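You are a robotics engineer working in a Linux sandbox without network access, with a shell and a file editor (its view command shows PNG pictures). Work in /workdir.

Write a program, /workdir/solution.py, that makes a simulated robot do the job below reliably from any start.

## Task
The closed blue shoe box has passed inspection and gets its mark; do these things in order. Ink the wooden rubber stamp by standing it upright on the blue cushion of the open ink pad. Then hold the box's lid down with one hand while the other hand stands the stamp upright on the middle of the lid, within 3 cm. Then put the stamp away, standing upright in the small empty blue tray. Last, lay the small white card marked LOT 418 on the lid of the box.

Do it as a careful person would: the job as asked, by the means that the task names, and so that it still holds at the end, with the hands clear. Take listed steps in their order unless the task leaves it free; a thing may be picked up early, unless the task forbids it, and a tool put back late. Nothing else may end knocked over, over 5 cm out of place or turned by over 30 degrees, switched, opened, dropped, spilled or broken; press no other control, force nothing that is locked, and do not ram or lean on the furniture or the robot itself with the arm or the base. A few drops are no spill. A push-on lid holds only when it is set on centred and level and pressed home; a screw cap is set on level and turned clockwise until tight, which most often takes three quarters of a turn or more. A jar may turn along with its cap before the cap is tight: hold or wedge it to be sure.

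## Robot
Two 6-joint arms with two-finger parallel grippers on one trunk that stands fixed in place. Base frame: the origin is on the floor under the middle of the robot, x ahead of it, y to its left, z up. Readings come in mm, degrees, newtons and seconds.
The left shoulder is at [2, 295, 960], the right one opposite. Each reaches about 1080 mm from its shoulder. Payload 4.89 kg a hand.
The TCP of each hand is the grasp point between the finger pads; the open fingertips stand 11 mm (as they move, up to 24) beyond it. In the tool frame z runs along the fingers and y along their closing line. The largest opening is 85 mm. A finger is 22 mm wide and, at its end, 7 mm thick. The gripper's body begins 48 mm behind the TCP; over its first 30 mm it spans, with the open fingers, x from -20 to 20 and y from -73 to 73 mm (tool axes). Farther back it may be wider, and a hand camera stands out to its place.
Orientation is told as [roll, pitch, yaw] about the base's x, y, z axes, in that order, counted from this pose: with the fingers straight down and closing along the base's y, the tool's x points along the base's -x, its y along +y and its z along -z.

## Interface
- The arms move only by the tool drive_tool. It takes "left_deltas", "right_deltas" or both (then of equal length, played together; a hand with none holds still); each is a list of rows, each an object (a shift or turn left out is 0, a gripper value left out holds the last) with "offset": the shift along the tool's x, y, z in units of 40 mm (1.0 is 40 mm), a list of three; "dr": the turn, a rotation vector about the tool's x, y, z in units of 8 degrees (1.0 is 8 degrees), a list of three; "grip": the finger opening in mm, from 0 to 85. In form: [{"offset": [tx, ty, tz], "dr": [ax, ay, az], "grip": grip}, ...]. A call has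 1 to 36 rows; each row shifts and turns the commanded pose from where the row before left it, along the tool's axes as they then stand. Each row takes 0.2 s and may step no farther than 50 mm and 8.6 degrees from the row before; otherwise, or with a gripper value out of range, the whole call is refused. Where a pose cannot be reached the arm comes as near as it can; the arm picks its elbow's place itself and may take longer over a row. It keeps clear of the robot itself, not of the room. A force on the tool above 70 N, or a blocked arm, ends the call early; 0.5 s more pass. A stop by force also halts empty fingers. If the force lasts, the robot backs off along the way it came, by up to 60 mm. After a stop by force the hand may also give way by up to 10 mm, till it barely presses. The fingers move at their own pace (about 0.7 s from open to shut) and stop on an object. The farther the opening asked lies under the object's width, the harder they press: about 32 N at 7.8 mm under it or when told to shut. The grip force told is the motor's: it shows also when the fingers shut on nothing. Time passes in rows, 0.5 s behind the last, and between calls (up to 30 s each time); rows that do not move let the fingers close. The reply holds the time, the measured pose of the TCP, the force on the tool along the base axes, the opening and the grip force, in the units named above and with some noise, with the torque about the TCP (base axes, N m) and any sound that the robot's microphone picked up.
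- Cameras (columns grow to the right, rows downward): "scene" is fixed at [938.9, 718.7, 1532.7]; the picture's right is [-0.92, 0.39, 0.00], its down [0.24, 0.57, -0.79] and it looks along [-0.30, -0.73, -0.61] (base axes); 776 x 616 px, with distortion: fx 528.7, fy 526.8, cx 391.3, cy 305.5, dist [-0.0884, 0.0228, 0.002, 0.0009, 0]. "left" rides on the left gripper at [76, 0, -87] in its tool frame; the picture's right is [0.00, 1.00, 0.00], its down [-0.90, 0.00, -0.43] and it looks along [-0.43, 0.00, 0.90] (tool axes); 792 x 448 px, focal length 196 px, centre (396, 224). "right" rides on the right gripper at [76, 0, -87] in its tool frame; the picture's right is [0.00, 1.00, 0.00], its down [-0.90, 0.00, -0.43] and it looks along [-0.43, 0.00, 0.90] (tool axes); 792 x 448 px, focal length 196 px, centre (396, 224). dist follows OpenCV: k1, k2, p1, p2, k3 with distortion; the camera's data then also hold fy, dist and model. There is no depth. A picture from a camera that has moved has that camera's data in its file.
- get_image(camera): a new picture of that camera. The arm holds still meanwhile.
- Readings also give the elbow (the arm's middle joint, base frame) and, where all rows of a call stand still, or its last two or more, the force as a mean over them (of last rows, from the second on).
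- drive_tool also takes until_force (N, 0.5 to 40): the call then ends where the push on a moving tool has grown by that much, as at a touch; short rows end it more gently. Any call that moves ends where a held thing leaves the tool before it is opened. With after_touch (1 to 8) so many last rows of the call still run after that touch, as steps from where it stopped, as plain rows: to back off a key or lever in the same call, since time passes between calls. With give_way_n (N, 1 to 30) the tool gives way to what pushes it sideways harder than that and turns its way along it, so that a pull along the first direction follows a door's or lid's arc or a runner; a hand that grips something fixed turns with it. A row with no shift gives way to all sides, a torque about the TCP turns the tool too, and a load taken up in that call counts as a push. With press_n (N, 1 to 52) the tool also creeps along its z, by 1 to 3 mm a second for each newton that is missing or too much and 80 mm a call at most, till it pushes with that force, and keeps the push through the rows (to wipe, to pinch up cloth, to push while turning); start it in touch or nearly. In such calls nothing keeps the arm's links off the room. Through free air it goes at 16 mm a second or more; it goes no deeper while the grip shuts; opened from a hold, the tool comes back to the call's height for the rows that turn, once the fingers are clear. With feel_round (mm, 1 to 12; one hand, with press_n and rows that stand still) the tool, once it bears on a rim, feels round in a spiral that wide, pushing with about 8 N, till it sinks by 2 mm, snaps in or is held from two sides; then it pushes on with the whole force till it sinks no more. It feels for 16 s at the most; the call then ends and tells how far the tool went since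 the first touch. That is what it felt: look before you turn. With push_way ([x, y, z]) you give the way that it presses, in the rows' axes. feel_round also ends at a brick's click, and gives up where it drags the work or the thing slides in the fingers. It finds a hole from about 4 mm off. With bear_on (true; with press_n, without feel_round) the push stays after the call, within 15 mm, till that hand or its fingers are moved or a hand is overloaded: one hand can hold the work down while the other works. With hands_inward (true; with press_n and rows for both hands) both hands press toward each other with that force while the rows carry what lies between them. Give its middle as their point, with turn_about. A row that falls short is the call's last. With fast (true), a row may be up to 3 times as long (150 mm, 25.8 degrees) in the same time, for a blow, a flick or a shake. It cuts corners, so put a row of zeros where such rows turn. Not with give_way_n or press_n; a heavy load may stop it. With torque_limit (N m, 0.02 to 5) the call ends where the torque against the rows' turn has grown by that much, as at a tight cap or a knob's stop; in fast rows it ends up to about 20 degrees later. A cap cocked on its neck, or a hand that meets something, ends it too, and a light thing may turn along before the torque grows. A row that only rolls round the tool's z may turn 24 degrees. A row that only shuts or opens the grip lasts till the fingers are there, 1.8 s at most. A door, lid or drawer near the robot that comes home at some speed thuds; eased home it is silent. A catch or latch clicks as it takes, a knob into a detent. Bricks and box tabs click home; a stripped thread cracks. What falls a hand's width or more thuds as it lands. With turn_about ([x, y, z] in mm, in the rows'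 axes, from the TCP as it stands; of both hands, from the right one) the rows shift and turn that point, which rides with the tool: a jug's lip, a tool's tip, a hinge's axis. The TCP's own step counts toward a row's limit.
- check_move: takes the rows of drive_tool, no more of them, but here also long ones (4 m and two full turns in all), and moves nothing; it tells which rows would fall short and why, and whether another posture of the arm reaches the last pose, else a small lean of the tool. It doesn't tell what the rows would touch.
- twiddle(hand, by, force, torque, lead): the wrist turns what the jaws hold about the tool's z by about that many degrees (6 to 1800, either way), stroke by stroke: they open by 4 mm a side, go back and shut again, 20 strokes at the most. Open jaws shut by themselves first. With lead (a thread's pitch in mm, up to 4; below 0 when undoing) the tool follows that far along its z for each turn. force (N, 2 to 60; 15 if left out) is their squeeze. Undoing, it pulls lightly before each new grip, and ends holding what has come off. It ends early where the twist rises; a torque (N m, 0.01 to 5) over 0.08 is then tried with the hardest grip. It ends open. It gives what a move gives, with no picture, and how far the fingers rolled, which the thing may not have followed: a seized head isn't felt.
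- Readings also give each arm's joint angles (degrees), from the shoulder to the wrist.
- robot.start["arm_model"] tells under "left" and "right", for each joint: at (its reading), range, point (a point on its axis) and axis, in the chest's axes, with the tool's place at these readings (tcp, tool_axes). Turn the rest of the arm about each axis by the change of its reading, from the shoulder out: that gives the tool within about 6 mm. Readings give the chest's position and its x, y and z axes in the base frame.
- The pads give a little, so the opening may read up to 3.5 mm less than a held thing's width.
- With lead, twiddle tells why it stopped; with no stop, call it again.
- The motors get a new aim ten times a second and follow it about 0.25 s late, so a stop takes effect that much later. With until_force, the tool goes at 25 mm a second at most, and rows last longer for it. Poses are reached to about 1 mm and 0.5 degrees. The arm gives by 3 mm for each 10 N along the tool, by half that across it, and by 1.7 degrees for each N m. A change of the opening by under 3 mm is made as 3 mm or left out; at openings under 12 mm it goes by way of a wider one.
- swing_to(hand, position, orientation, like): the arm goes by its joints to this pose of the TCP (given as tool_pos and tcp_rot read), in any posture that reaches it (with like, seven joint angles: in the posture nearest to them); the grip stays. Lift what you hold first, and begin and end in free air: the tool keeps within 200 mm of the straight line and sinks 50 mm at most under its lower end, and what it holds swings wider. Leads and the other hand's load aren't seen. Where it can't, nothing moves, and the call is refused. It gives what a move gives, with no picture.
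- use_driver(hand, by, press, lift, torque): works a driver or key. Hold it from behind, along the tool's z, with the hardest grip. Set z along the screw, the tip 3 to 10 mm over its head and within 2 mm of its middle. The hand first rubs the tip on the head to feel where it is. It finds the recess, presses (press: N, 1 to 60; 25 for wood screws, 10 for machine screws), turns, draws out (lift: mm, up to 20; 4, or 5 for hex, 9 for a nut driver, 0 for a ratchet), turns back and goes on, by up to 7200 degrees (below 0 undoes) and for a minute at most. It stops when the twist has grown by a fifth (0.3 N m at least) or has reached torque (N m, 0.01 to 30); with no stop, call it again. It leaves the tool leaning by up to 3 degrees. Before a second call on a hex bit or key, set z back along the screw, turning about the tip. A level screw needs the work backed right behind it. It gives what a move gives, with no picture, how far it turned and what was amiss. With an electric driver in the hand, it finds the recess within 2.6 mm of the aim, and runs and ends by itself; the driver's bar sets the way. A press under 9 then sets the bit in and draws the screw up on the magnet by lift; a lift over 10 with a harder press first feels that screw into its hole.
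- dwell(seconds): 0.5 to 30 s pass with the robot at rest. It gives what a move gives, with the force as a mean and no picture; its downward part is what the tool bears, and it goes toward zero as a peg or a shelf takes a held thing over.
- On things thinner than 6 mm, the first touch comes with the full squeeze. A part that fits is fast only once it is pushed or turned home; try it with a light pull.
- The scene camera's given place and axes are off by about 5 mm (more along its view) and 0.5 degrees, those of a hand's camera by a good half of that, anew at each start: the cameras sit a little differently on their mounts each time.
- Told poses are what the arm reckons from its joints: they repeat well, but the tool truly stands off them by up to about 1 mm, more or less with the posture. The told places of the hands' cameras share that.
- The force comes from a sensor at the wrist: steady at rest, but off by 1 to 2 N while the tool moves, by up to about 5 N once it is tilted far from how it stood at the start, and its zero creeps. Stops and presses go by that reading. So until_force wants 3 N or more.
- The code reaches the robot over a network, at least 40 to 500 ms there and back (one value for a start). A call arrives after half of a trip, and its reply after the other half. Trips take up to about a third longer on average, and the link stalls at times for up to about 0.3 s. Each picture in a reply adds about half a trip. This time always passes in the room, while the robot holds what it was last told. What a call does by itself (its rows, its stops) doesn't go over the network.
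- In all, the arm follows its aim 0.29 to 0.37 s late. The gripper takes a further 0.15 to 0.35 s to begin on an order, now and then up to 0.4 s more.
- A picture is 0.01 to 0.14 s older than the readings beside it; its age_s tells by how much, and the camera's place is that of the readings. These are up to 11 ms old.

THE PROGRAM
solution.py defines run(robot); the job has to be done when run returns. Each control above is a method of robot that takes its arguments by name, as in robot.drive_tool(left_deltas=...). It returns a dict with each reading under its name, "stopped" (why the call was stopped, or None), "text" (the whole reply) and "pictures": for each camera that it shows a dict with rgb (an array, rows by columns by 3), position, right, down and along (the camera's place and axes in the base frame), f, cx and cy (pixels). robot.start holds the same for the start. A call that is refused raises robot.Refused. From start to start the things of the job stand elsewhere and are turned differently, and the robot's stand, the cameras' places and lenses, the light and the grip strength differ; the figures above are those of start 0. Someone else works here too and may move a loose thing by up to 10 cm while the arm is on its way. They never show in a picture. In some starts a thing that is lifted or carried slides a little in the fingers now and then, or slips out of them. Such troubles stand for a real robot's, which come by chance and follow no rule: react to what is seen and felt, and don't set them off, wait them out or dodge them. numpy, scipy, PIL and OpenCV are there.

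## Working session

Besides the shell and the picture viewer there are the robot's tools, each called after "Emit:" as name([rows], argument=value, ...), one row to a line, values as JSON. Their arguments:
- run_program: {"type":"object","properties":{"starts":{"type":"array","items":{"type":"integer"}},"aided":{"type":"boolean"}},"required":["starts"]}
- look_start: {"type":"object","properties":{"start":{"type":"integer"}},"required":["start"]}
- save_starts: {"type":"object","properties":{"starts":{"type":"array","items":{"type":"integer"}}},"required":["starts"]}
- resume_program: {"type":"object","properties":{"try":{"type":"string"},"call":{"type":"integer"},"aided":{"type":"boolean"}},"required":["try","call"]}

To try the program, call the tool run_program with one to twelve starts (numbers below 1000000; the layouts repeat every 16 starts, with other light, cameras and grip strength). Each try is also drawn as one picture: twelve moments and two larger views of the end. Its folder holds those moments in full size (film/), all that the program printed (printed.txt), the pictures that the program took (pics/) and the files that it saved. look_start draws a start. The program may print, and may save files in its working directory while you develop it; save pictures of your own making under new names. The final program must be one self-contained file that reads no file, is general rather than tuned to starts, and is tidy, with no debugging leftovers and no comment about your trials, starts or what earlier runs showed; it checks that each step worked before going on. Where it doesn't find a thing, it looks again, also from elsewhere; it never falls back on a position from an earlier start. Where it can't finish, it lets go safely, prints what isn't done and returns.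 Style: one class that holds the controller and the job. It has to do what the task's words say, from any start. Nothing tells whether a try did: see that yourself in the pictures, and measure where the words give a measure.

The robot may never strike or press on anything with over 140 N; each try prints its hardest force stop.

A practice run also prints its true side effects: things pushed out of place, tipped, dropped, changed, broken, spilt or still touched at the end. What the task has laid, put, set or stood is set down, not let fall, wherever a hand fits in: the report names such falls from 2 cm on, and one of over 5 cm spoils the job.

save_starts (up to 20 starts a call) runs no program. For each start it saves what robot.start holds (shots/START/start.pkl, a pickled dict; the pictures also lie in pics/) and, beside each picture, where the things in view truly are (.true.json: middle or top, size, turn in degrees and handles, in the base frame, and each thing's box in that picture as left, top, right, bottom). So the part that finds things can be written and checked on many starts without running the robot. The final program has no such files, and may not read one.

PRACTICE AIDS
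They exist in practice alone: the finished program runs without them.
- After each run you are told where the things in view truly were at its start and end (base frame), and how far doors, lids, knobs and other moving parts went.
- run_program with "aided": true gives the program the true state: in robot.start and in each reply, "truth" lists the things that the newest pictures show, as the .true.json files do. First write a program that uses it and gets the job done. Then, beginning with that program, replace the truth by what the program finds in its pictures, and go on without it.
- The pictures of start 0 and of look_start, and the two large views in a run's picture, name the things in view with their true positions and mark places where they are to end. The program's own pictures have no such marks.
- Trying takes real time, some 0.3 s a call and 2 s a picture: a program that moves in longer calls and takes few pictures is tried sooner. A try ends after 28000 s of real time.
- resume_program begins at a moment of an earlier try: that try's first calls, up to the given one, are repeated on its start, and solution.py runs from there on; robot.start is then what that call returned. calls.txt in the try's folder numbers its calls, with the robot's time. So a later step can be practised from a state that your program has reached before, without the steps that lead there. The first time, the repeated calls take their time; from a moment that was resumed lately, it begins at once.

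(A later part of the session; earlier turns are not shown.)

```bash
cd /workdir; sed -n 860,1240p dev/main.py
```

```text
            pose = fit.pose if fit.seen > 0.25 and fit.match > GOOD_MATCH else self.search(view, name, known)
            if pose is None and fit.seen > 0.5 and fit.match > FAIR_MATCH:
                pose = fit.pose
            elif pose is None and fit.seen > 0.5 and fit.match < 0.5:
                del self.things[name]
                pose = self.search(view, name)
        if pose is not None:
            self.update(view, name, pose)
        return pose is not None

    def update(self, view, name, pose):
        """Take in a sighting. Of a station that stands still, close and steep views count most."""
        sights = view.place - apply(pose, LOOKS[name][1][0])
        weight = total = max(sights[:, 2].min(), 20.0) / np.sum(sights ** 2, axis=1).max()
        if name != "stamp" and name in self.things and self.displacement(name, pose) < 30:
            total += 0.8 * self.evidence[name]
            pose = between(self.things[name], pose, weight / total)
        self.things[name], self.evidence[name] = pose, total
        if name == "pad":
            sides = [pose @ frame((0, side * PAD_LID[1], 0)) for side in (-1, 1)]
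            shades = [self.sample(view, view.light, apply(side, outline((60, 30), 8.0))).mean() for side in sides]
            self.pad_lid = self.pad_lid + np.nan_to_num(shades[0] - shades[1]) * pose[:3, 1]

    def unmoved(self, hand, name, pose, slack):
        """Look whether a station is still where it was."""
        if name == "counter":
            return True
        self.look(hand)
        return name in self.things and self.displacement(name, pose) < slack

    def confirm_stamp(self, hand, slack):
        """Give the attempt up unless the stamp is seen where it was."""
        pose = self.things["stamp"]
        if not self.see_stamp(hand) or self.displacement("stamp", pose) > slack:
            raise RuntimeError("the stamp is not where it was seen")

    def see_stamp(self, hand):
        """Look at the stamp where it has to be in sight, and forget its place if it is not."""
        if "stamp" not in self.look(hand):
            self.things.pop("stamp", None)
        return "stamp" in self.things

    def displacement(self, name, pose):
        """How far a thing now is from an earlier pose, counting a turn by its outline."""
        points = np.vstack(LOOKS[name][1])
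        return np.linalg.norm(apply(pose, points) - apply(self.things[name], points), axis=1).mean()

    def search(self, view, name, near=None):
        """Fit a thing to each patch of its colour in a picture; the best good pose, or None."""
        colour, parts = LOOKS[name]
        middle = np.vstack(parts).mean(axis=0)
        patches = (view.colours[colour] > 0.5) & ~self.claimed(view, name)
        count, _, stats, centres = cv2.connectedComponentsWithStats(
            cv2.morphologyEx(patches.astype(np.uint8), cv2.MORPH_OPEN, np.ones((3, 3))))
        rests = (*STAMP_RESTS, STAMP_LEANING) if name == "stamp" else [frame()]
        heights = sorted(STANDING_HEIGHT.values()) if name == "stamp" else [0.0]
        fits = []
        for index, rest, height in product(range(1, count), rests, heights):
            centre = apply(rest, middle)
            place = self.on_plane(view, centres[index], COUNTER + height + centre[2])
            depth, along, _ = local(self.counter, place)
            if not (-30 < depth < 560 and abs(along) < 900):
                continue
            if near is not None and np.linalg.norm(place[:2] - near[:2, 3]) > 150:
                continue
            if name == "stamp" and not self.could_rest(rest, place, height):
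                continue
            guesses = [turned("z", yaw, place) @ moved(rest, -centre)
                       for yaw in range(0, 180 if rest[2, 2] > 0.9 else 360, 30)]
            area = sum(cv2.contourArea(cv2.convexHull(np.float32(self.project(view, apply(guesses[0], part)))))
                       for part in parts)
            if 0.25 < stats[index, cv2.CC_STAT_AREA] / max(area, 1.0) < 4.0:
                rough = [self.fit(view, name, guess, effort=25) for guess in guesses]
                fits += [self.fit(view, name, fit.pose) for fit in sorted(rough, key=lambda f: -f.match)[:2]]
        fits = [fit for fit in fits if fit.match > (GOOD_MATCH if upright(fit.pose) else FAIR_MATCH)
                and fit.seen > (0.85 if name == "stamp" else 0.55)]
        return max(fits, key=lambda fit: fit.match + 0.04 * upright(fit.pose)).pose if fits else None

    def could_rest(self, rest, place, height):
        """Whether the stamp can be at a place in this attitude, on a ground of this height."""
        if rest is STAMP_LEANING and not self.is_over("tray", TRAY, place, 40.0):
            return False
        depth, along, _ = local(self.counter, place)
        cluttered = height == 0 and depth > WORK_DEPTH and along < 50
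        return not cluttered and self.ground(place) == COUNTER + height

    def claimed(self, view, name):
        """The pixels that belong to the larger blue things."""
        mask = np.zeros(view.depth.shape, np.uint8)
        for other in {"tray": ("box",), "pad": ("box", "tray")}.get(name, ()):
            if other in self.things:
                self.draw(mask, view, other, self.things[other])
        return cv2.dilate(mask, np.ones((7, 7))) > 0

    def fit(self, view, name, guess, pull=0.0, effort=160):
        """Shift and turn a thing on its ground until its silhouette covers its colour best.

        pull holds it to the guess in directions that the picture leaves open. The result tells
        the pose, how well the silhouette matches and what share of it is in sight.
        """
        colour, parts = LOOKS[name]
        points = np.vstack(parts)
        middle, radius = apply(guess, points.mean(axis=0)), np.ptp(points, axis=0).max() / 2.0
        pixels = self.project(view, apply(guess, points))
        size = np.array(view.depth.shape[::-1])
        within = np.all((pixels >= 0) & (pixels < size), axis=1)
        if within.mean() < 0.2:
            return SimpleNamespace(pose=guess, match=0.0, seen=0.0)
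        span = np.ptp(np.clip(pixels, 0, size), axis=0).max()
        low = np.maximum(pixels.min(axis=0) - 0.4 * span, 0)
        high = np.minimum(pixels.max(axis=0) + 0.4 * span, size)
        zoom = 180.0 / (high - low).max()
        crop = np.array([[zoom, 0, -zoom * low[0]], [0, zoom, -zoom * low[1]], [0, 0, 1]])
        extent = tuple(int(value) + 1 for value in zoom * (high - low))
        window = SimpleNamespace(place=view.place, matrix=crop @ view.matrix)

        def cut(image):
            return cv2.warpAffine(image.astype(np.float32), crop[:2], extent, borderMode=cv2.BORDER_REPLICATE)

        distance = np.linalg.norm(apply(guess, points) - view.place, axis=1).max()
        coloured = cut(view.colours[colour])
        visible = 1.0 - cut((view.arms < distance) | (view.stamp & (name != "stamp")))
        if name in ("stamp", "pad"):
            visible = np.maximum(visible, coloured)
        if name != "box":
            visible *= 1.0 - cut((view.box < distance - 2.0 * radius) | self.claimed(view, name))
        found, missed = coloured * visible, (1.0 - coloured) * visible
        faults = {PLAIN: missed}
        if name == "stamp":
            faults.update({INKY: 0.5 * missed * (1.0 - cut(view.colours["blue"])), OPEN: 0.05 * missed})

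        def pose_at(values):
            turn = cv2.Rodrigues(values[2] / radius * UP)[0]
            return frame(middle - turn @ middle + (values[0], values[1], 0), turn) @ guess

        def cover(pose):
            """The silhouette, and how much of it has the right colour and how much a wrong one."""
            zones = self.draw(np.zeros(extent[::-1], np.uint8), window, name, pose)
            inside = np.minimum(zones, 1)
            return inside, cv2.sumElems(found * inside)[0], sum(
                cv2.sumElems(fault * (zones == zone))[0] for zone, fault in faults.items())

        area = max(1.0, cover(guess)[0].sum())

        def cost(values):
            _, hits, misses = cover(pose_at(values))
            return (misses - hits) / area + 0.03 * pull * np.linalg.norm(values) / radius

        pose = pose_at(minimize(cost, np.zeros(3), method="Nelder-Mead", options={
            "initial_simplex": np.vstack([np.zeros(3), 0.2 * radius * np.eye(3)]),
            "maxfev": effort, "xatol": 0.2, "fatol": 1e-3}).x)
        inside, hits, misses = cover(pose)
        strays = (found * (cv2.dilate(inside, np.ones((15, 15))) - inside)).sum()
        return SimpleNamespace(pose=pose, match=hits / (hits + misses + strays + 1.0),
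                               seen=within.mean() * (visible * inside).sum() / max(1, inside.sum()))

    @staticmethod
    def draw(mask, view, name, pose):
        """Paint the zones of a thing's silhouette, the nearer ones last."""
        layers = [(part, PLAIN) for part in LOOKS[name][1]]
        if name == "stamp":
            camera = local(pose, view.place)
            foot = [(STAMP_FOOT, INKY), (STAMP_LABEL * (1.0, np.sign(camera[1]), 1.0), OPEN)]
            layers = foot + layers if camera[2] > BLOCK[2] else layers + foot
        for part, zone in layers:
            rays = apply(pose, part) @ view.matrix[:, :3].T + view.matrix[:, 3]
            rays = rays[rays[:, 2] > 15.0]
            if len(rays) > 2:
                cv2.fillConvexPoly(mask, cv2.convexHull(np.int32(16 * rays[:, :2] / rays[:, 2:])), zone, shift=4)
        return mask

    def find_edge(self, view, near=None):
        """The counter's front edge: the long step from the dark floor or front to the light top.

        With near, a place along the known edge, only the stretch round it is measured anew.
        """
        if near is None:
            base, half, gap = frame((650, 0, COUNTER)), 450, 5.0
            depths, yaws = np.arange(-200, 200.0), np.arange(-10, 10.1, 0.5)
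        else:
            base, half, gap = moved(self.counter, near * self.counter[:3, 1]), 200, 3.0
            depths, yaws = np.arange(-14, 14, 0.5), [0]
        grid = np.array(list(product(depths, np.linspace(-half, half, 61), [0.0]))).reshape(len(depths), -1, 3)
        best = 0.2, None
        for yaw in yaws:
            line = base @ turned("z", yaw)
            inner, outer = (self.sample(view, view.light, apply(moved(line, sign * gap * line[:3, 0]), grid))
                            for sign in (1, -1))
            steps = np.clip(inner - outer, 0, 1.5)
            scores = np.nansum(steps, axis=1) / np.maximum(np.isfinite(steps).sum(axis=1), 20)
            if scores.max() > best[0]:
                close = np.abs(depths - depths[scores.argmax()]) < 2 * gap
                peak = np.maximum(scores - 0.75 * scores.max(), 0) * close
                best = scores.max(), line @ frame((peak @ depths / peak.sum(), -(near or 0.0), 0))
        return best[1]

    def find_card(self):
        """Find the card, looking from a slant that keeps the counter's glare off it."""
        known = "card" in self.things
        if any(self.see_card(hand) for hand in HANDS) and known:
            return
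        if "card" not in self.things:
            hint = self.search_card(self.snap("scene"))
            if hint is not None:
                self.things["card"] = hint
        places = [apply(self.counter, (depth, along, 0)) for depth, along in product((80, 280), (50, 300, -200))]
        for place in [self.things["card"][:3, 3]] if "card" in self.things else places:
            if any(self.see_card(hand) for hand in self.viewpoints(self.free_hands(place), place, CARD_SLANT)):
                return
        self.things.pop("card", None)
        raise RuntimeError("the card is not seen")

    def spot_card(self):
        """Learn where the card lies, if that can be done, so that the stamp is not stood on it."""
        if "card" not in self.things:
            self.persist("looking for the card", self.find_card, tries=1)

    def watch_card(self, hand, keep_off):
        """See the card at a hand's fingers with the other hand's camera, from wherever that takes."""
        watcher, place = [OTHER[hand]], self.things["card"][:3, 3]
        places = (self.viewpoints(watcher, place, CARD_SLANT, distance, 2, keep_off) for distance in (330.0, 410.0))
        return any(self.see_card(camera) for camera in chain(watcher, *places))

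    def see_card(self, hand):
        """Bring the card and the counter's edge beside it up to date; True if seen from close by."""
        view = self.snap(hand)
        card = self.search_card(view)
        if card is None:
            return False
        self.things["card"] = card
        if np.linalg.norm(card[:3, 3] - view.place) > 480:
            return False
        depth, along, height = local(self.counter, card[:3, 3])
        edge = self.find_edge(view, along)
        if edge is not None:
            self.counter = edge
        return edge is not None or depth > 70 or height > 5

    def search_card(self, view):
        """The best match for the card on the counter or the lid; near its last place, even half hidden."""
        searches = [(self.counter @ frame((230, 50, 0)) @ side, 480.0, 0.95) for side in self.card_sides]
        if "box" in self.things:
            searches += [(self.things["box"] @ frame(BOX[2] * UP) @ side, 170.0, 0.95) for side in self.card_sides]
        if "card" in self.things:
            searches += [(self.things["card"], 110.0, 0.75), (self.things["card"], 24.0, 0.5)]
        for _, card in sorted((self.match_card(view, *search) for search in searches), key=lambda match: -match[0]):
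            if card is not None and local(self.counter, card[:3, 3])[0] > -10 and (
                    abs(self.ground(card[:3, 3]) - card[2, 3]) < 2):
                return card
        return None

    def match_card(self, view, plane, reach, share):
        """Score and pose of the place within reach on a plane that looks most like the card.

        share is how much of the card has to be in sight for a full score. Seen from behind, it is blank.
        """
        step = 2.0
        grid, patch = lattice(reach + 80.0, step), lattice(76.0, step)
        flat = self.sample(view, view.white, apply(plane, grid))
        known, detail = np.isfinite(flat).astype(np.float32), self.detail(flat)
        paper = np.nan_to_num(self.sample(view, view.colours["paper"], apply(plane, grid))).astype(np.float32)
        fine = lattice(76.0, 0.5)
        face = np.full(fine.shape[:2], -0.25)
        blank = local(plane, view.place)[2] < 0
        for middle, size, shade in CARD_PRINT[:1] if blank else CARD_PRINT:
            face[np.all(np.abs(fine[..., :2] - middle) <= np.divide(size, 2), axis=-1)] = shade
        pattern = self.detail(cv2.GaussianBlur(face, (0, 0), 3.0)[::4, ::4])
        used = np.all(np.abs(patch[..., :2]) < np.divide(CARD[:2], 2) + 8.0, axis=-1)
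        inner = np.all(np.abs(patch[..., :2]) < np.divide(CARD[:2], 2) - 3.0, axis=-1)
        zones = np.where(inner, 1 + np.digitize(patch[..., 1], (10.0, 21.0)), 0)[used]
        half = len(patch) // 2
        likely = cv2.blur(paper, (25, 25))[half:-half, half:-half] >= share - 0.5
        guesses = []
        for yaw in range(0, 360, 6):
            spin = cv2.getRotationMatrix2D((half, half), -yaw, 1.0)
            scores = likely * cv2.matchTemplate(detail, cv2.warpAffine(pattern * used, spin, used.shape), cv2.TM_CCORR)
            row, column = np.unravel_index(scores.argmax(), scores.shape)
            guesses.append((scores[row, column], np.array([*grid[row + half, column + half, :2], yaw])))

        def pick(layer, values, points):
            places = apply(turned("z", values[2], (*values[:2], 0)), points)
            return map_coordinates(layer, places.T[1::-1] / step + len(grid) // 2, order=1)

        def likeness(values):
            """The mean of the correlations of the outline, the frame and the two lines of words."""
            seen, weight = (pick(layer, values, patch[used]) for layer in (detail, known))
            common, power, energy, whole = (np.bincount(zones, terms) for terms in (
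                seen * pattern[used], seen ** 2, weight * pattern[used] ** 2, pattern[used] ** 2))
            scores = common / np.sqrt(energy * np.maximum(power, 0.2 * energy) + 1e-6)
            return scores @ (energy / whole) / max(np.sum(energy / whole), 4.0 * share) - BLANK_HANDICAP * blank

        best = CARD_MATCH, None
        for _, guess in sorted(guesses, key=lambda guess: -guess[0])[:6]:
            values = minimize(lambda values: -likeness(values), guess, method="Nelder-Mead", options={
                "initial_simplex": guess + np.vstack([np.zeros(3), 2.0 * np.eye(3)]), "xatol": 0.1, "fatol": 1e-3}).x
            white, shown = (pick(layer, values, patch[inner]).mean() for layer in (paper, known))
            if likeness(values) > best[0] and white > 0.7 * shown > 0.15:
                best = likeness(values), plane @ turned("z", values[2], (*values[:2], 0))
        return best

    @staticmethod
    def detail(image):
        """The edges and thin lines of a picture, all about equally strong; 0 where it is NaN."""
        known, image = np.isfinite(image).astype(np.float32), np.nan_to_num(image).astype(np.float32)
        sharp, soft = (cv2.GaussianBlur(image, (0, 0), sigma) / (cv2.GaussianBlur(known, (0, 0), sigma) + 1e-6)
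                       for sigma in (0.7, 2.0))
        return known * np.tanh((sharp - soft) / 0.03)

    # ------------------------------------------------------------------ pictures

    def snap(self, camera):
        """A new picture, with maps of the colours and of what is known to stand in the way."""
        picture = self.note(self.robot.get_image(camera=camera))["pictures"][camera]
        lens = np.array([[picture["f"], 0, picture["cx"] - 0.5],
                         [0, picture.get("fy", picture["f"]), picture["cy"] - 0.5], [0, 0, 1.0]])
        rgb = np.asarray(picture["rgb"])
        if "dist" in picture:
            rgb = cv2.undistort(rgb, lens, np.asarray(picture["dist"], float))
        rgb = cv2.GaussianBlur(rgb.astype(np.float32), (0, 0), 0.6)
        top = rgb.max(axis=2)
        grey = (rgb.min(axis=2) > 0.7 * top) & (top > 70) & (top < 240)
        usual = 100.0
        if grey.sum() > 2000:
            rgb *= np.median(rgb[grey].mean(axis=1, keepdims=True) / rgb[grey], axis=0)
            usual = np.median(top[grey])
        red, green, blue = np.moveaxis(rgb, 2, 0)

        def above(value, threshold, softness):
            return np.clip(0.5 + (value - threshold) / (2.0 * softness), 0.0, 1.0)

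        greenness = (green - np.maximum(red, blue)) / (green + 8.0)
        redness = (red - green) / (red + 8.0)
        colours = {
            "blue": above((blue - np.maximum(red, green)) / (blue + 8.0), 0.25, 0.08),
            "paper": above(rgb.min(axis=2) / (top + 1.0), 0.68, 0.05) * above(top / usual, 0.78, 0.06),
            "green": above(greenness, 0.12, 0.04) * above(-greenness, -0.36, 0.04),
            "wood": (above((red - blue) / (red + 12.0), 0.25, 0.06) * above(-redness, -0.48, 0.04)
                     * above((red - green) / (np.abs(red - blue) + 4.0), 0.3, 0.06))}
        place = np.asarray(picture["position"], float)
        matrix = lens @ np.array([picture["right"], picture["down"], picture["along"]])
        view = SimpleNamespace(place=place, matrix=np.column_stack([matrix, -matrix @ place]), colours=colours,
                               light=np.log(red + 10.0), white=np.log(rgb.min(axis=2) + 40.0),
                               stamp=cv2.dilate((colours["wood"] > 0.5).astype(np.uint8), np.ones((5, 5))) > 0)
        view.arms, view.box = self.blockers(view, top.shape, 14.0 if camera == "scene" else 3.0)
        view.depth = np.minimum(view.arms, view.box + 28.0)
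        return view

    def blockers(self, view, shape, slack):
        """Per pixel, the distance to the arms with their load, and that to the box."""
        rows, columns = np.mgrid[1:shape[0]:3, 1:shape[1]:3]
        rays = np.stack([columns, rows, np.ones_like(rows)], axis=-1) @ np.linalg.inv(view.matrix[:, :3]).T
        rays /= np.linalg.norm(rays, axis=-1, keepdims=True)
        arms = np.full(rows.shape, np.inf)
        for *centre, radius in np.vstack([self.current_balls(hand) for hand in HANDS]):
            offset = centre - view.place
            distance = np.linalg.norm(offset)
            if distance > radius + slack + 15.0 and radius > 1.0:
                hit = rays @ offset > np.sqrt(distance ** 2 - (radius + slack) ** 2)
                arms[hit] = np.minimum(arms[hit], distance - radius)
        depth = np.full(rows.shape, np.inf)
        if "box" in self.things:
            box = self.things["box"] @ frame(BOX[2] / 2.0 * UP)
            origin, ways = local(box, view.place), rays @ box[:3, :3] + 1e-9
            ends = [(sign * np.divide(BOX, 2) - origin) / ways for sign in (-1, 1)]
            enter, leave = np.minimum(*ends).max(axis=-1), np.maximum(*ends).min(axis=-1)
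            depth = np.where((enter < leave) & (enter > 0), enter, np.inf)
        return [cv2.resize(layer, shape[::-1], interpolation=cv2.INTER_NEAREST) for layer in (arms, depth)]

    @staticmethod
    def project(view, points):
        rays = points @ view.matrix[:, :3].T + view.matrix[:, 3]
        return np.where(rays[..., 2:] > 15.0, rays[..., :2] / np.maximum(rays[..., 2:], 15.0), -1e4)

    @staticmethod
    def on_plane(view, pixel, height):
        ray = np.linalg.solve(view.matrix[:, :3], (*pixel, 1.0))
        return view.place + ray * (height - view.place[2]) / min(ray[2], -1e-6)

    def sample(self, view, image, points):
        """A picture's values at points in space; NaN where they are hidden or out of it."""
        pixels = np.moveaxis(self.project(view, points)[..., ::-1], -1, 0)
```

```bash
cd /workdir; sed -n 1240,1630p dev/main.py
```

```text
        pixels = np.moveaxis(self.project(view, points)[..., ::-1], -1, 0)
        values = map_coordinates(image, pixels, order=1, cval=np.nan)
        free = map_coordinates(view.depth, pixels, order=0) > np.linalg.norm(points - view.place, axis=-1)
        return np.where(free, values, np.nan)

    # ------------------------------------------------------------------ the room

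    def obstacles(self):
        """Name, middle pose and size of the blocks that stand for what must not be hit."""
        def block(name, pose, size, offset=(0.0, 0.0)):
            return name, pose @ frame((*offset, size[2] / 2.0)), size

        def tub(pose, size):
            """A solid block, and the four walls that are left of it where its hollow may be entered."""
            return [block("hollow", pose, size)] + [
                block("rim", pose, np.where(way, 4.0, size), (np.multiply(way, size) / 2.0 - 2.0 * way)[:2])
                for way in np.vstack([np.eye(3)[:2], -np.eye(3)[:2]])]

        blocks = [block("counter", moved(self.counter, -COUNTER * UP), (700, 3000, COUNTER), (350, 0)),
                  block("back", self.counter, (200, 3000, 290), (625, 0))]
        sizes = {"box": BOX, "pad": (*PAD_LID[:2], CUSHION[2]), "stamp": (62, 34, 78)}
        blocks += [block(name, self.things[name], size) for name, size in sizes.items() if name in self.things]
        if "tray" in self.things:
            blocks += tub(self.things["tray"], TRAY)
        for side in (-1, 1) if "pad" in self.things else ():
            if side * self.things["pad"][:3, 1] @ self.pad_lid > -0.7:
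                blocks += tub(self.things["pad"] @ frame((0, side * PAD_LID[1], 0)), PAD_LID)
        if "detector" in self.things:
            plate = frame(self.things["detector"][:3, 3], self.counter[:3, :3])
            blocks.append(block("detector", plate, (PLATE[0] + 120, PLATE[1] + 30, PLATE[2] + 8), (-45, 0)))
            blocks.append(block("detector", plate, (50, PLATE[1] + 10, 112)))
        else:
            blocks.append(block("detector", self.counter, (400, 500, 112), (200, 690)))
        return blocks

    def ground(self, place):
        """The height of whatever one would stand something on at a place."""
        for name, size in (("box", BOX), ("pad", CUSHION), ("tray", TRAY)):
            if self.is_over(name, size, place):
                return COUNTER + STANDING_HEIGHT[name]
        return COUNTER

    def is_over(self, name, size, points, slack=0.0):
        """Whether points lie within the outline of a known thing, seen from above."""
        return name in self.things and np.all(
            np.abs(local(self.things[name], points)[..., :2]) < np.divide(size[:2], 2) + slack)

    def free_spots(self, radius):
        """Bare places on the counter between the arms, with a cost for each."""
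        spots = [self.counter @ frame((depth, along, 0))
                 for depth, along in product(range(90, 300, 40), range(-120, 330, 40))]
        room = [min(self.room_gap(np.array([[*spot[:2, 3], COUNTER, 0.0]]), ("counter", "stamp")),
                    apart(spot, self.things["card"])[0] - 60.0 if "card" in self.things else np.inf)
                for spot in spots]
        costs = [3.0 * max(0.0, radius + 30.0 - gap) + 0.2 * np.linalg.norm(spot[:2, 3] - WORK_CENTRE)
                 for spot, gap in zip(spots, room)]
        return sorted(zip(spots, costs), key=lambda pair: pair[1])[:5]

    def room_gap(self, balls, ignore=()):
        """The least distance from balls (x, y, z, radius) to the obstacles."""
        least = np.inf
        for name, pose, size in self.obstacles():
            if name not in ignore and (name != "rim" or "hollow" in ignore):
                beyond = np.abs(local(pose, balls[:, :3])) - np.divide(size, 2)
                distances = np.linalg.norm(np.maximum(beyond, 0), axis=1) + np.minimum(beyond.max(axis=1), 0)
                least = min(least, (distances - balls[:, 3]).min())
        return least

    @staticmethod
    def ball_gap(balls, others):
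        return (cdist(balls[:, :3], others[:, :3]) - balls[:, 3:] - others[:, 3]).min()

    def gap(self, hand, poses, opening, ignore=(), flip=1):
        """The least clearance of an arm and its load at these tool poses; -inf if out of reach.

        To ignore the other arm is to take it as parked.
        """
        joints = self.solve(hand, np.array(poses), flip)
        if not np.isfinite(joints).all():
            return -np.inf
        balls = np.vstack([self.balls(hand, pose, q, opening, "load" not in ignore and "stamp" not in ignore)
                           for pose, q in zip(poses, joints)])
        other = OTHER[hand]
        arm = self.sweep(other, [self.rest(other)], 85.0) if "other arm" in ignore else self.current_balls(other)
        return min(self.room_gap(balls, ignore), self.ball_gap(balls, arm) - ARM_GAP)

    # ------------------------------------------------------------------ the arms' geometry

    def read_arm_model(self):
        """Link lengths and joint ranges of the left arm; the right one is its mirror image."""
        model = self.robot.start["arm_model"]["left"]
        base, shoulder, _, elbow, wrist_1, wrist_2, wrist_3 = np.array(model["point"])
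        across = np.array(model["axis"][1])
        centre = wrist_2 + (wrist_3 - wrist_2) @ model["axis"][5] * np.array(model["axis"][5])
        self.base = base + self.robot.start["chest position"]
        self.upper_arm = np.linalg.norm(np.cross(elbow - shoulder, across))
        self.forearm = np.linalg.norm(np.cross(wrist_1 - elbow, across))
        self.shoulder_offset, self.wrist_offset = (base - shoulder) @ across, (base - wrist_2) @ across
        self.wrist_length, self.tool_length = np.linalg.norm([centre - wrist_2, centre - model["tcp"]], axis=1)
        self.ranges = np.delete(model["range"], 2, axis=0)

    @staticmethod
    def mirrored(hand, poses):
        mirror = np.diag([1.0, SIDE[hand], 1.0, 1.0])
        return mirror @ poses @ mirror

    def solve(self, hand, poses, flip):
        """Joint angles for tool poses, elbow up, wrist flipped (-1) or not (1); NaN out of reach."""
        def dot(one, two):
            return np.sum(one * two, axis=-1, keepdims=True)

        poses = self.mirrored(hand, poses)
        tool_x, tool_z = poses[..., :3, 0], poses[..., :3, 2]
        centre = poses[..., :3, 3] - self.tool_length * tool_z - self.base
        x, y = centre[..., :1], centre[..., 1:2]
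        with np.errstate(invalid="ignore", divide="ignore"):
            heading = np.arctan2(y, x) + np.arcsin(self.wrist_offset / np.hypot(x, y))
            ahead = np.concatenate([np.cos(heading), np.sin(heading), 0 * heading], axis=-1)
            across = np.cross(UP, ahead)
            bend = flip * np.arccos(-dot(tool_z, across))
            pitch = np.arctan2(flip * dot(tool_z, ahead), -flip * dot(tool_z, UP))
            link = np.cos(pitch) * ahead + np.sin(pitch) * UP
            out, rise = (dot(centre - self.wrist_length * link, way) for way in (ahead, UP))
            elbow = np.arccos((out ** 2 + rise ** 2 - self.upper_arm ** 2 - self.forearm ** 2)
                              / (2.0 * self.upper_arm * self.forearm))
        shoulder = np.arctan2(out, rise) - np.arctan2(self.forearm * np.sin(elbow),
                                                      self.upper_arm + self.forearm * np.cos(elbow))
        roll = np.arctan2(dot(tool_x, np.cross(tool_z, link)), -dot(tool_x, link))
        joints = np.degrees(np.concatenate([-heading, shoulder, elbow, pitch + shoulder + elbow, bend, roll], axis=-1))
        joints[..., 3] = (joints[..., 3] - self.ranges[3, 0]) % 360.0 + self.ranges[3, 0]
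        allowed = np.all((joints > self.ranges[:, 0] + 1.0) & (joints < self.ranges[:, 1] - 1.0), axis=-1)
        return np.where(allowed[..., None], joints, np.nan)

    def links(self, hand, joints):
        """The tool pose at these joint angles, and balls that wrap the arm up to the flange."""
        turn, shoulder, elbow, wrist, bend, roll = np.radians(joints)
        ahead, across = np.array([[np.cos(turn), -np.sin(turn), 0], [np.sin(turn), np.cos(turn), 0]])
        pitch = wrist - shoulder - elbow
        middle = self.base + self.upper_arm * (np.sin(shoulder) * ahead + np.cos(shoulder) * UP)
        wrist_1 = middle + self.forearm * (np.sin(shoulder + elbow) * ahead + np.cos(shoulder + elbow) * UP)
        wrist_2 = wrist_1 - self.wrist_offset * across
        link = np.cos(pitch) * ahead + np.sin(pitch) * UP
        centre = wrist_2 + self.wrist_length * link
        tool_z = np.sin(bend) * (np.sin(pitch) * ahead - np.cos(pitch) * UP) - np.cos(bend) * across
        tool_x = np.sin(roll) * np.cross(tool_z, link) - np.cos(roll) * link
        pose = frame(centre + self.tool_length * tool_z, np.column_stack([tool_x, np.cross(tool_z, tool_x), tool_z]))
        inward = self.shoulder_offset * across
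        tubes = ((self.base - inward, middle - inward, 58, 7), (middle - 1.2 * inward, middle, 62, 3),
                 (middle - 7 * across, wrist_1 - 7 * across, 44, 9), (wrist_1 + 22 * across, wrist_2, 43, 4),
                 (wrist_2 - 25 * link, centre, 43, 4), (centre - 25 * tool_z, centre + 40 * tool_z, 43, 3))
        balls = np.vstack([np.linspace((*start, radius), (*end, radius), count) for start, end, radius, count in tubes])
        return self.mirrored(hand, pose), balls * (1.0, SIDE[hand], 1.0, 1.0)

    def hand_balls(self, pose, opening):
        """Balls that wrap the gripper and its camera."""
        tip, half = TIP - 13.0 * (opening / 85.0) ** 2, opening / 2.0
        finger = np.array([(6, half + 3, tip - 5, 5.5), (5, half + 5, tip - 15, 7.5), (5, half + 8, tip - 27, 9),
                           (8, half + 20, tip - 39, 12), (10, 0.65 * half + 19, -38 - 0.1 * half, 12),
                           (10, 0.3 * half + 16, -57, 13), (6, 42 + 0.55 * half, -43 - 0.3 * half, 12),
                           (6, 52 + 0.2 * half, -65 - 0.5 * half, 13)])
        body = [(0, 0, -42, 16), (0, -22, -78, 28), (0, 22, -78, 28), (0, 0, -115, 42), (0, 0, -155, 42),
                (82, -10, -98, 20), (82, 10, -98, 20), (55, 0, -116, 14), (-44, -10, -98, 27), (-44, 10, -98, 27)]
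        return self.placed(pose, np.vstack([finger * (x, y, 1, 1) for x, y in product((1, -1), (1, -1))] + [body]))

    def balls(self, hand, pose, joints, opening, loaded=True):
        """Balls that wrap a whole arm, with what it holds."""
        parts = [self.hand_balls(pose, opening), self.links(hand, joints)[1]]
        if loaded and self.load[hand]:
            name, in_hand = self.load[hand]
            parts.append(self.placed(pose @ in_hand, STAMP_BALLS if name == "stamp" else CARD_BALLS))
        return np.vstack(parts)

    def sweep(self, hand, poses, opening, flip=1):
        """The balls of an arm at all those tool poses that it reaches."""
        return np.vstack([self.balls(hand, pose, joints, opening) for pose, joints
                          in zip(poses, self.solve(hand, np.array(poses), flip)) if np.isfinite(joints).all()])

    def current_balls(self, hand):
        return self.balls(hand, self.pose(hand), self.joints(hand), self.opening(hand))

    @staticmethod
    def placed(pose, balls):
        return np.column_stack([apply(pose, balls[:, :3]), balls[:, 3]])

    def strain(self, joints):
        """A cost that grows toward a stretched elbow, a singular wrist and the joints' ends."""
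        spare = np.minimum(joints - self.ranges[:, 0], self.ranges[:, 1] - joints).min(axis=-1)
        elbow, bend = joints[..., 2], np.abs(np.abs(joints[..., 4]) - 90.0)
        cost = np.maximum(0.0, 40.0 - elbow) + np.maximum(0.0, bend - 35.0) + 2.0 * np.maximum(0.0, 10.0 - spare)
        cost = cost + MARGINAL * ((elbow < 16.0) | (bend > 66.0) | (spare < 5.0))
        return np.where((elbow > 8.0) & (bend < 75.0), cost, np.inf)

    @staticmethod
    def cheapest(costs):
        """The indices of the finite costs, in rising order."""
        order = np.argsort(costs)
        return order[np.isfinite(costs[order])]

    @staticmethod
    def thinned(order):
        """The first few of a long list of choices, and a sample of the rest."""
        return chain(order[:30], order[30::1 + len(order) // 30])

    # ------------------------------------------------------------------ readings

    def note(self, reply):
        self.readings.update(reply)
        return reply

    def pose(self, hand):
        turn = Rotation.from_euler("xyz", self.readings[f"{hand}_tcp_rot"], degrees=True)
        return frame(self.readings[f"{hand}_tool_pos"], turn.as_matrix() @ FINGERS_DOWN)

    def joints(self, hand):
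        return np.delete(self.readings[f"{hand}_joint angles"], 2)

    def flip(self, hand):
        return 1 if self.joints(hand)[4] > 0 else -1

    def opening(self, hand):
        return self.readings[f"{hand}_opening"]

    def force(self, hand):
        return np.array(self.readings[f"{hand}_wrist_force"])

    def holds(self, hand, name):
        """Whether a hand has this load; one that has left the fingers is forgotten."""
        if self.load[hand] and self.load[hand][0] == "stamp" and self.opening(hand) < 8.0:
            self.load[hand] = None
        return bool(self.load[hand]) and self.load[hand][0] == name

    # ------------------------------------------------------------------ moves

    def rest(self, hand, flip=1):
        """The parking pose of a hand: on its own side, high above the floor in front of the counter."""
        roll = self.joints(hand)[5]
        if flip < 0:
            return moved(aimed(0, 70, 90), (540, 280 * SIDE[hand], 1180))
        if self.flip(hand) > 0 and abs(roll) > 90:
            return moved(aimed(0, 20, 180 + 50 * np.sign(roll) * SIDE[hand]), (500, 300 * SIDE[hand], 1210))
        return moved(aimed(0, 0, 0), (440, 300 * SIDE[hand], 1210))

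    def park(self, hand, flip=1):
        """Bring a hand to its parking pose, and there into the posture with this wrist flip."""
        near, goal = self.rest(hand, self.flip(hand)), self.rest(hand, flip)
        if apart(self.pose(hand), near)[0] > 20:
            self.travel(hand, near, flip=self.flip(hand))
        if self.flip(hand) != flip:
            angles = Rotation.from_matrix(goal[:3, :3] @ FINGERS_DOWN).as_euler("xyz", degrees=True)
            self.note(self.robot.swing_to(hand=hand, position=goal[:3, 3].tolist(), orientation=angles.tolist(),
                                          like=np.insert(self.solve(hand, goal, flip), 2, 0).tolist()))

    def make_way(self, hand, keep_off):
        """Park a hand unless it is well clear of where the other arm is about to work."""
        if self.ball_gap(self.current_balls(hand), keep_off) < ARM_GAP + 25:
            self.park(hand)

    def travel(self, hand, goal, opening=None, flip=1):
        """Go to a pose by a free way."""
        if self.flip(hand) != flip:
            self.park(hand, flip)
        if opening is not None and abs(opening - self.opening(hand)) > 4:
            self.set_fingers(hand, opening)
        path = self.route(hand, goal, flip)
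        if path is None:
            raise RuntimeError(f"no free way for the {hand} hand")
        self.follow(hand, path)

    def route(self, hand, goal, flip):
        """The lowest free path to a pose: direct, or up, across and down. None if there is none."""
        start, opening = self.pose(hand), self.opening(hand)
        step = 22.0 if self.load[hand] else 40.0
        ends = [self.gap(hand, [pose], opening, flip=flip) for pose in (start, goal)]
        if ends[1] < -ARM_GAP / 2.0:
            return None

        def clear(poses, margin):
            return not poses or self.gap(hand, poses, opening, flip=flip) > margin - 2.0

        def free(path):
            """Smooth, as clear as its ends, and in touch with nothing once away from them."""
            joints = self.solve(hand, np.array([start] + path), flip)
            away = [pose for pose in path if min(np.hypot(*(pose - end)[:2, 3]) for end in (start, goal)) > 30.0]
            return (np.abs(np.diff(joints, axis=0)).max(initial=0.0) < 25.0 and clear(path, min(MARGIN, *ends))
                    and (min(ends) > 3.0 or clear(away, 3.0)))

        tops = [-np.inf] + [max(start[2, 3], goal[2, 3]) + lift for lift in (0, 25, 60, 110, 170, 240)]
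        for inward, top in product((0.0, 100.0, 200.0), tops):
            over = [self.raised(hand, pose, max(0.0, top - pose[2, 3]), inward, flip) for pose in (start, goal)]
            for across in (self.straight(*over, step), self.swept(hand, *over, step, flip)):
                if across is None:
                    continue
                path = self.straight(start, over[0], step) + across + self.straight(over[1], goal, step)
                if free(path):
                    lower = self.lowered([start] + path, step) if self.holds(hand, "stamp") else ()
                    return next(filter(free, lower), path)
        return None

    def lowered(self, way, step):
        """Paths like a way, but with a stretch of it down at the height of its lower end; longest first."""
        order = 1 if way[0][2, 3] < way[-1][2, 3] else -1
        way = way[::order]
        low = [moved(pose, (way[0][2, 3] - pose[2, 3]) * UP) for pose in way]
        for stop in range(len(way) - 1, 0, -1) if way[-1][2, 3] > way[0][2, 3] + 40.0 else ():
            stretch = low[:1] + [pose for before, pose in zip(low, low[1:stop]) if max(apart(before, pose)) > 0.1]
            yield (stretch + self.straight(stretch[-1], way[stop], step) + way[stop + 1:])[::order][1:]

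    def raised(self, hand, pose, lift, inward=0.0, flip=1):
        """A pose lifted, and drawn toward the arm's base as far as that takes."""
        home = (self.base * (1.0, SIDE[hand], 1.0) - pose[:3, 3]) * (1, 1, 0)
        for pull in np.arange(inward, 300.0, 5.0):
            higher = moved(pose, lift * UP + pull * home / np.linalg.norm(home))
            if lift == pull == 0 or self.solve(hand, higher, flip)[2] > 12.0:
                return higher
        return pose

    @staticmethod
    def shares(rows):
        """Shares of a way for rows that start and end softly, at most 1 / rows apart."""
        count = int(np.ceil(1.3 * rows)) + (rows > 0.3)
        speeds = np.minimum(1.0, np.minimum(np.arange(count) + 1, count - np.arange(count)) / (0.2 * count + 1))
        return np.cumsum(speeds) / speeds.sum()

    def straight(self, start, end, step, turn=7.0):
        """The poses along a straight path, at most a step and a turn apart."""
        distance, angle = apart(start, end)
        if distance < 0.05 and angle < 0.05:
            return []
        return [between(start, end, share) for share in self.shares(max(distance / step, angle / turn))]

    def swept(self, hand, start, end, step, flip):
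        """The path along which all joints turn evenly."""
        first, last = self.solve(hand, np.array([start, end]), flip)
        if not np.isfinite(first + last).all():
            return None
        probes = [self.links(hand, joints)[0] for joints in np.linspace(first, last, 9)]
        distance, angle = 8 * np.max([apart(*pair) for pair in zip(probes, probes[1:])], axis=0)
        return [self.links(hand, first + share * (last - first))[0]
                for share in self.shares(max(distance / step, angle / 7.0, 1.0))]

    def glide(self, hand, goal, step=20.0):
        self.follow(hand, self.straight(self.pose(hand), goal, step))

    def feel(self, hand, goal, force=3.0):
        """Creep toward a pose; True if something was touched on the way."""
        return self.follow(hand, self.straight(self.pose(hand), goal, 4.0), until_force=force)

    def touch_down(self, hand, tool, above, below):
        """Lower the tool until it bears on something, which must be this near above or below the pose."""
        self.glide(hand, moved(tool, (above + 4.0) * UP), step=12)
        touched = self.feel(hand, moved(tool, -below * UP))
        if not touched or self.pose(hand)[2, 3] > tool[2, 3] + above:
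            self.glide(hand, self.raised(hand, tool, 40.0), step=12)
            raise RuntimeError(f"the {hand} hand met no support at the expected height")

    def press(self, hand, force, path, **options):
        """Follow a path while pushing straight down."""
        self.follow(hand, path, press_n=force, push_way=(-self.pose(hand)[2, :3]).tolist(), **options)

    def set_fingers(self, hand, opening):
        self.note(self.robot.drive_tool(**{f"{hand}_deltas": [{"grip": float(opening)}, {}]}))

    def follow(self, hand, path, openings=None, **options):
        """Drive through tool poses; True if a touch ended the move, as until_force asks."""
        for first in range(0, len(path), 36):
            rows, before = [], self.pose(hand)
            for index, pose in enumerate(path[first:first + 36], first):
                change, before = np.linalg.inv(before) @ pose, pose
                rows.append({"offset": (change[:3, 3] / 40.0).tolist(),
                             "dr": (Rotation.from_matrix(change[:3, :3]).as_rotvec(degrees=True) / 8.0).tolist()})
                if openings is not None:
                    rows[-1]["grip"] = float(openings[index])
            stopped = self.note(self.robot.drive_tool(**{f"{hand}_deltas": rows}, **options))["stopped"]
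            if stopped and "as much as was asked" in stopped:
                return True
            if stopped and "left the tool" in stopped:
                self.note(self.robot.dwell(seconds=1.0))
                self.load[hand] = self.load[hand] if self.opening(hand) > 8.0 else None
            if stopped:
                raise RuntimeError(stopped)
        return False


def run(robot):
    StampJob(robot).run()
```

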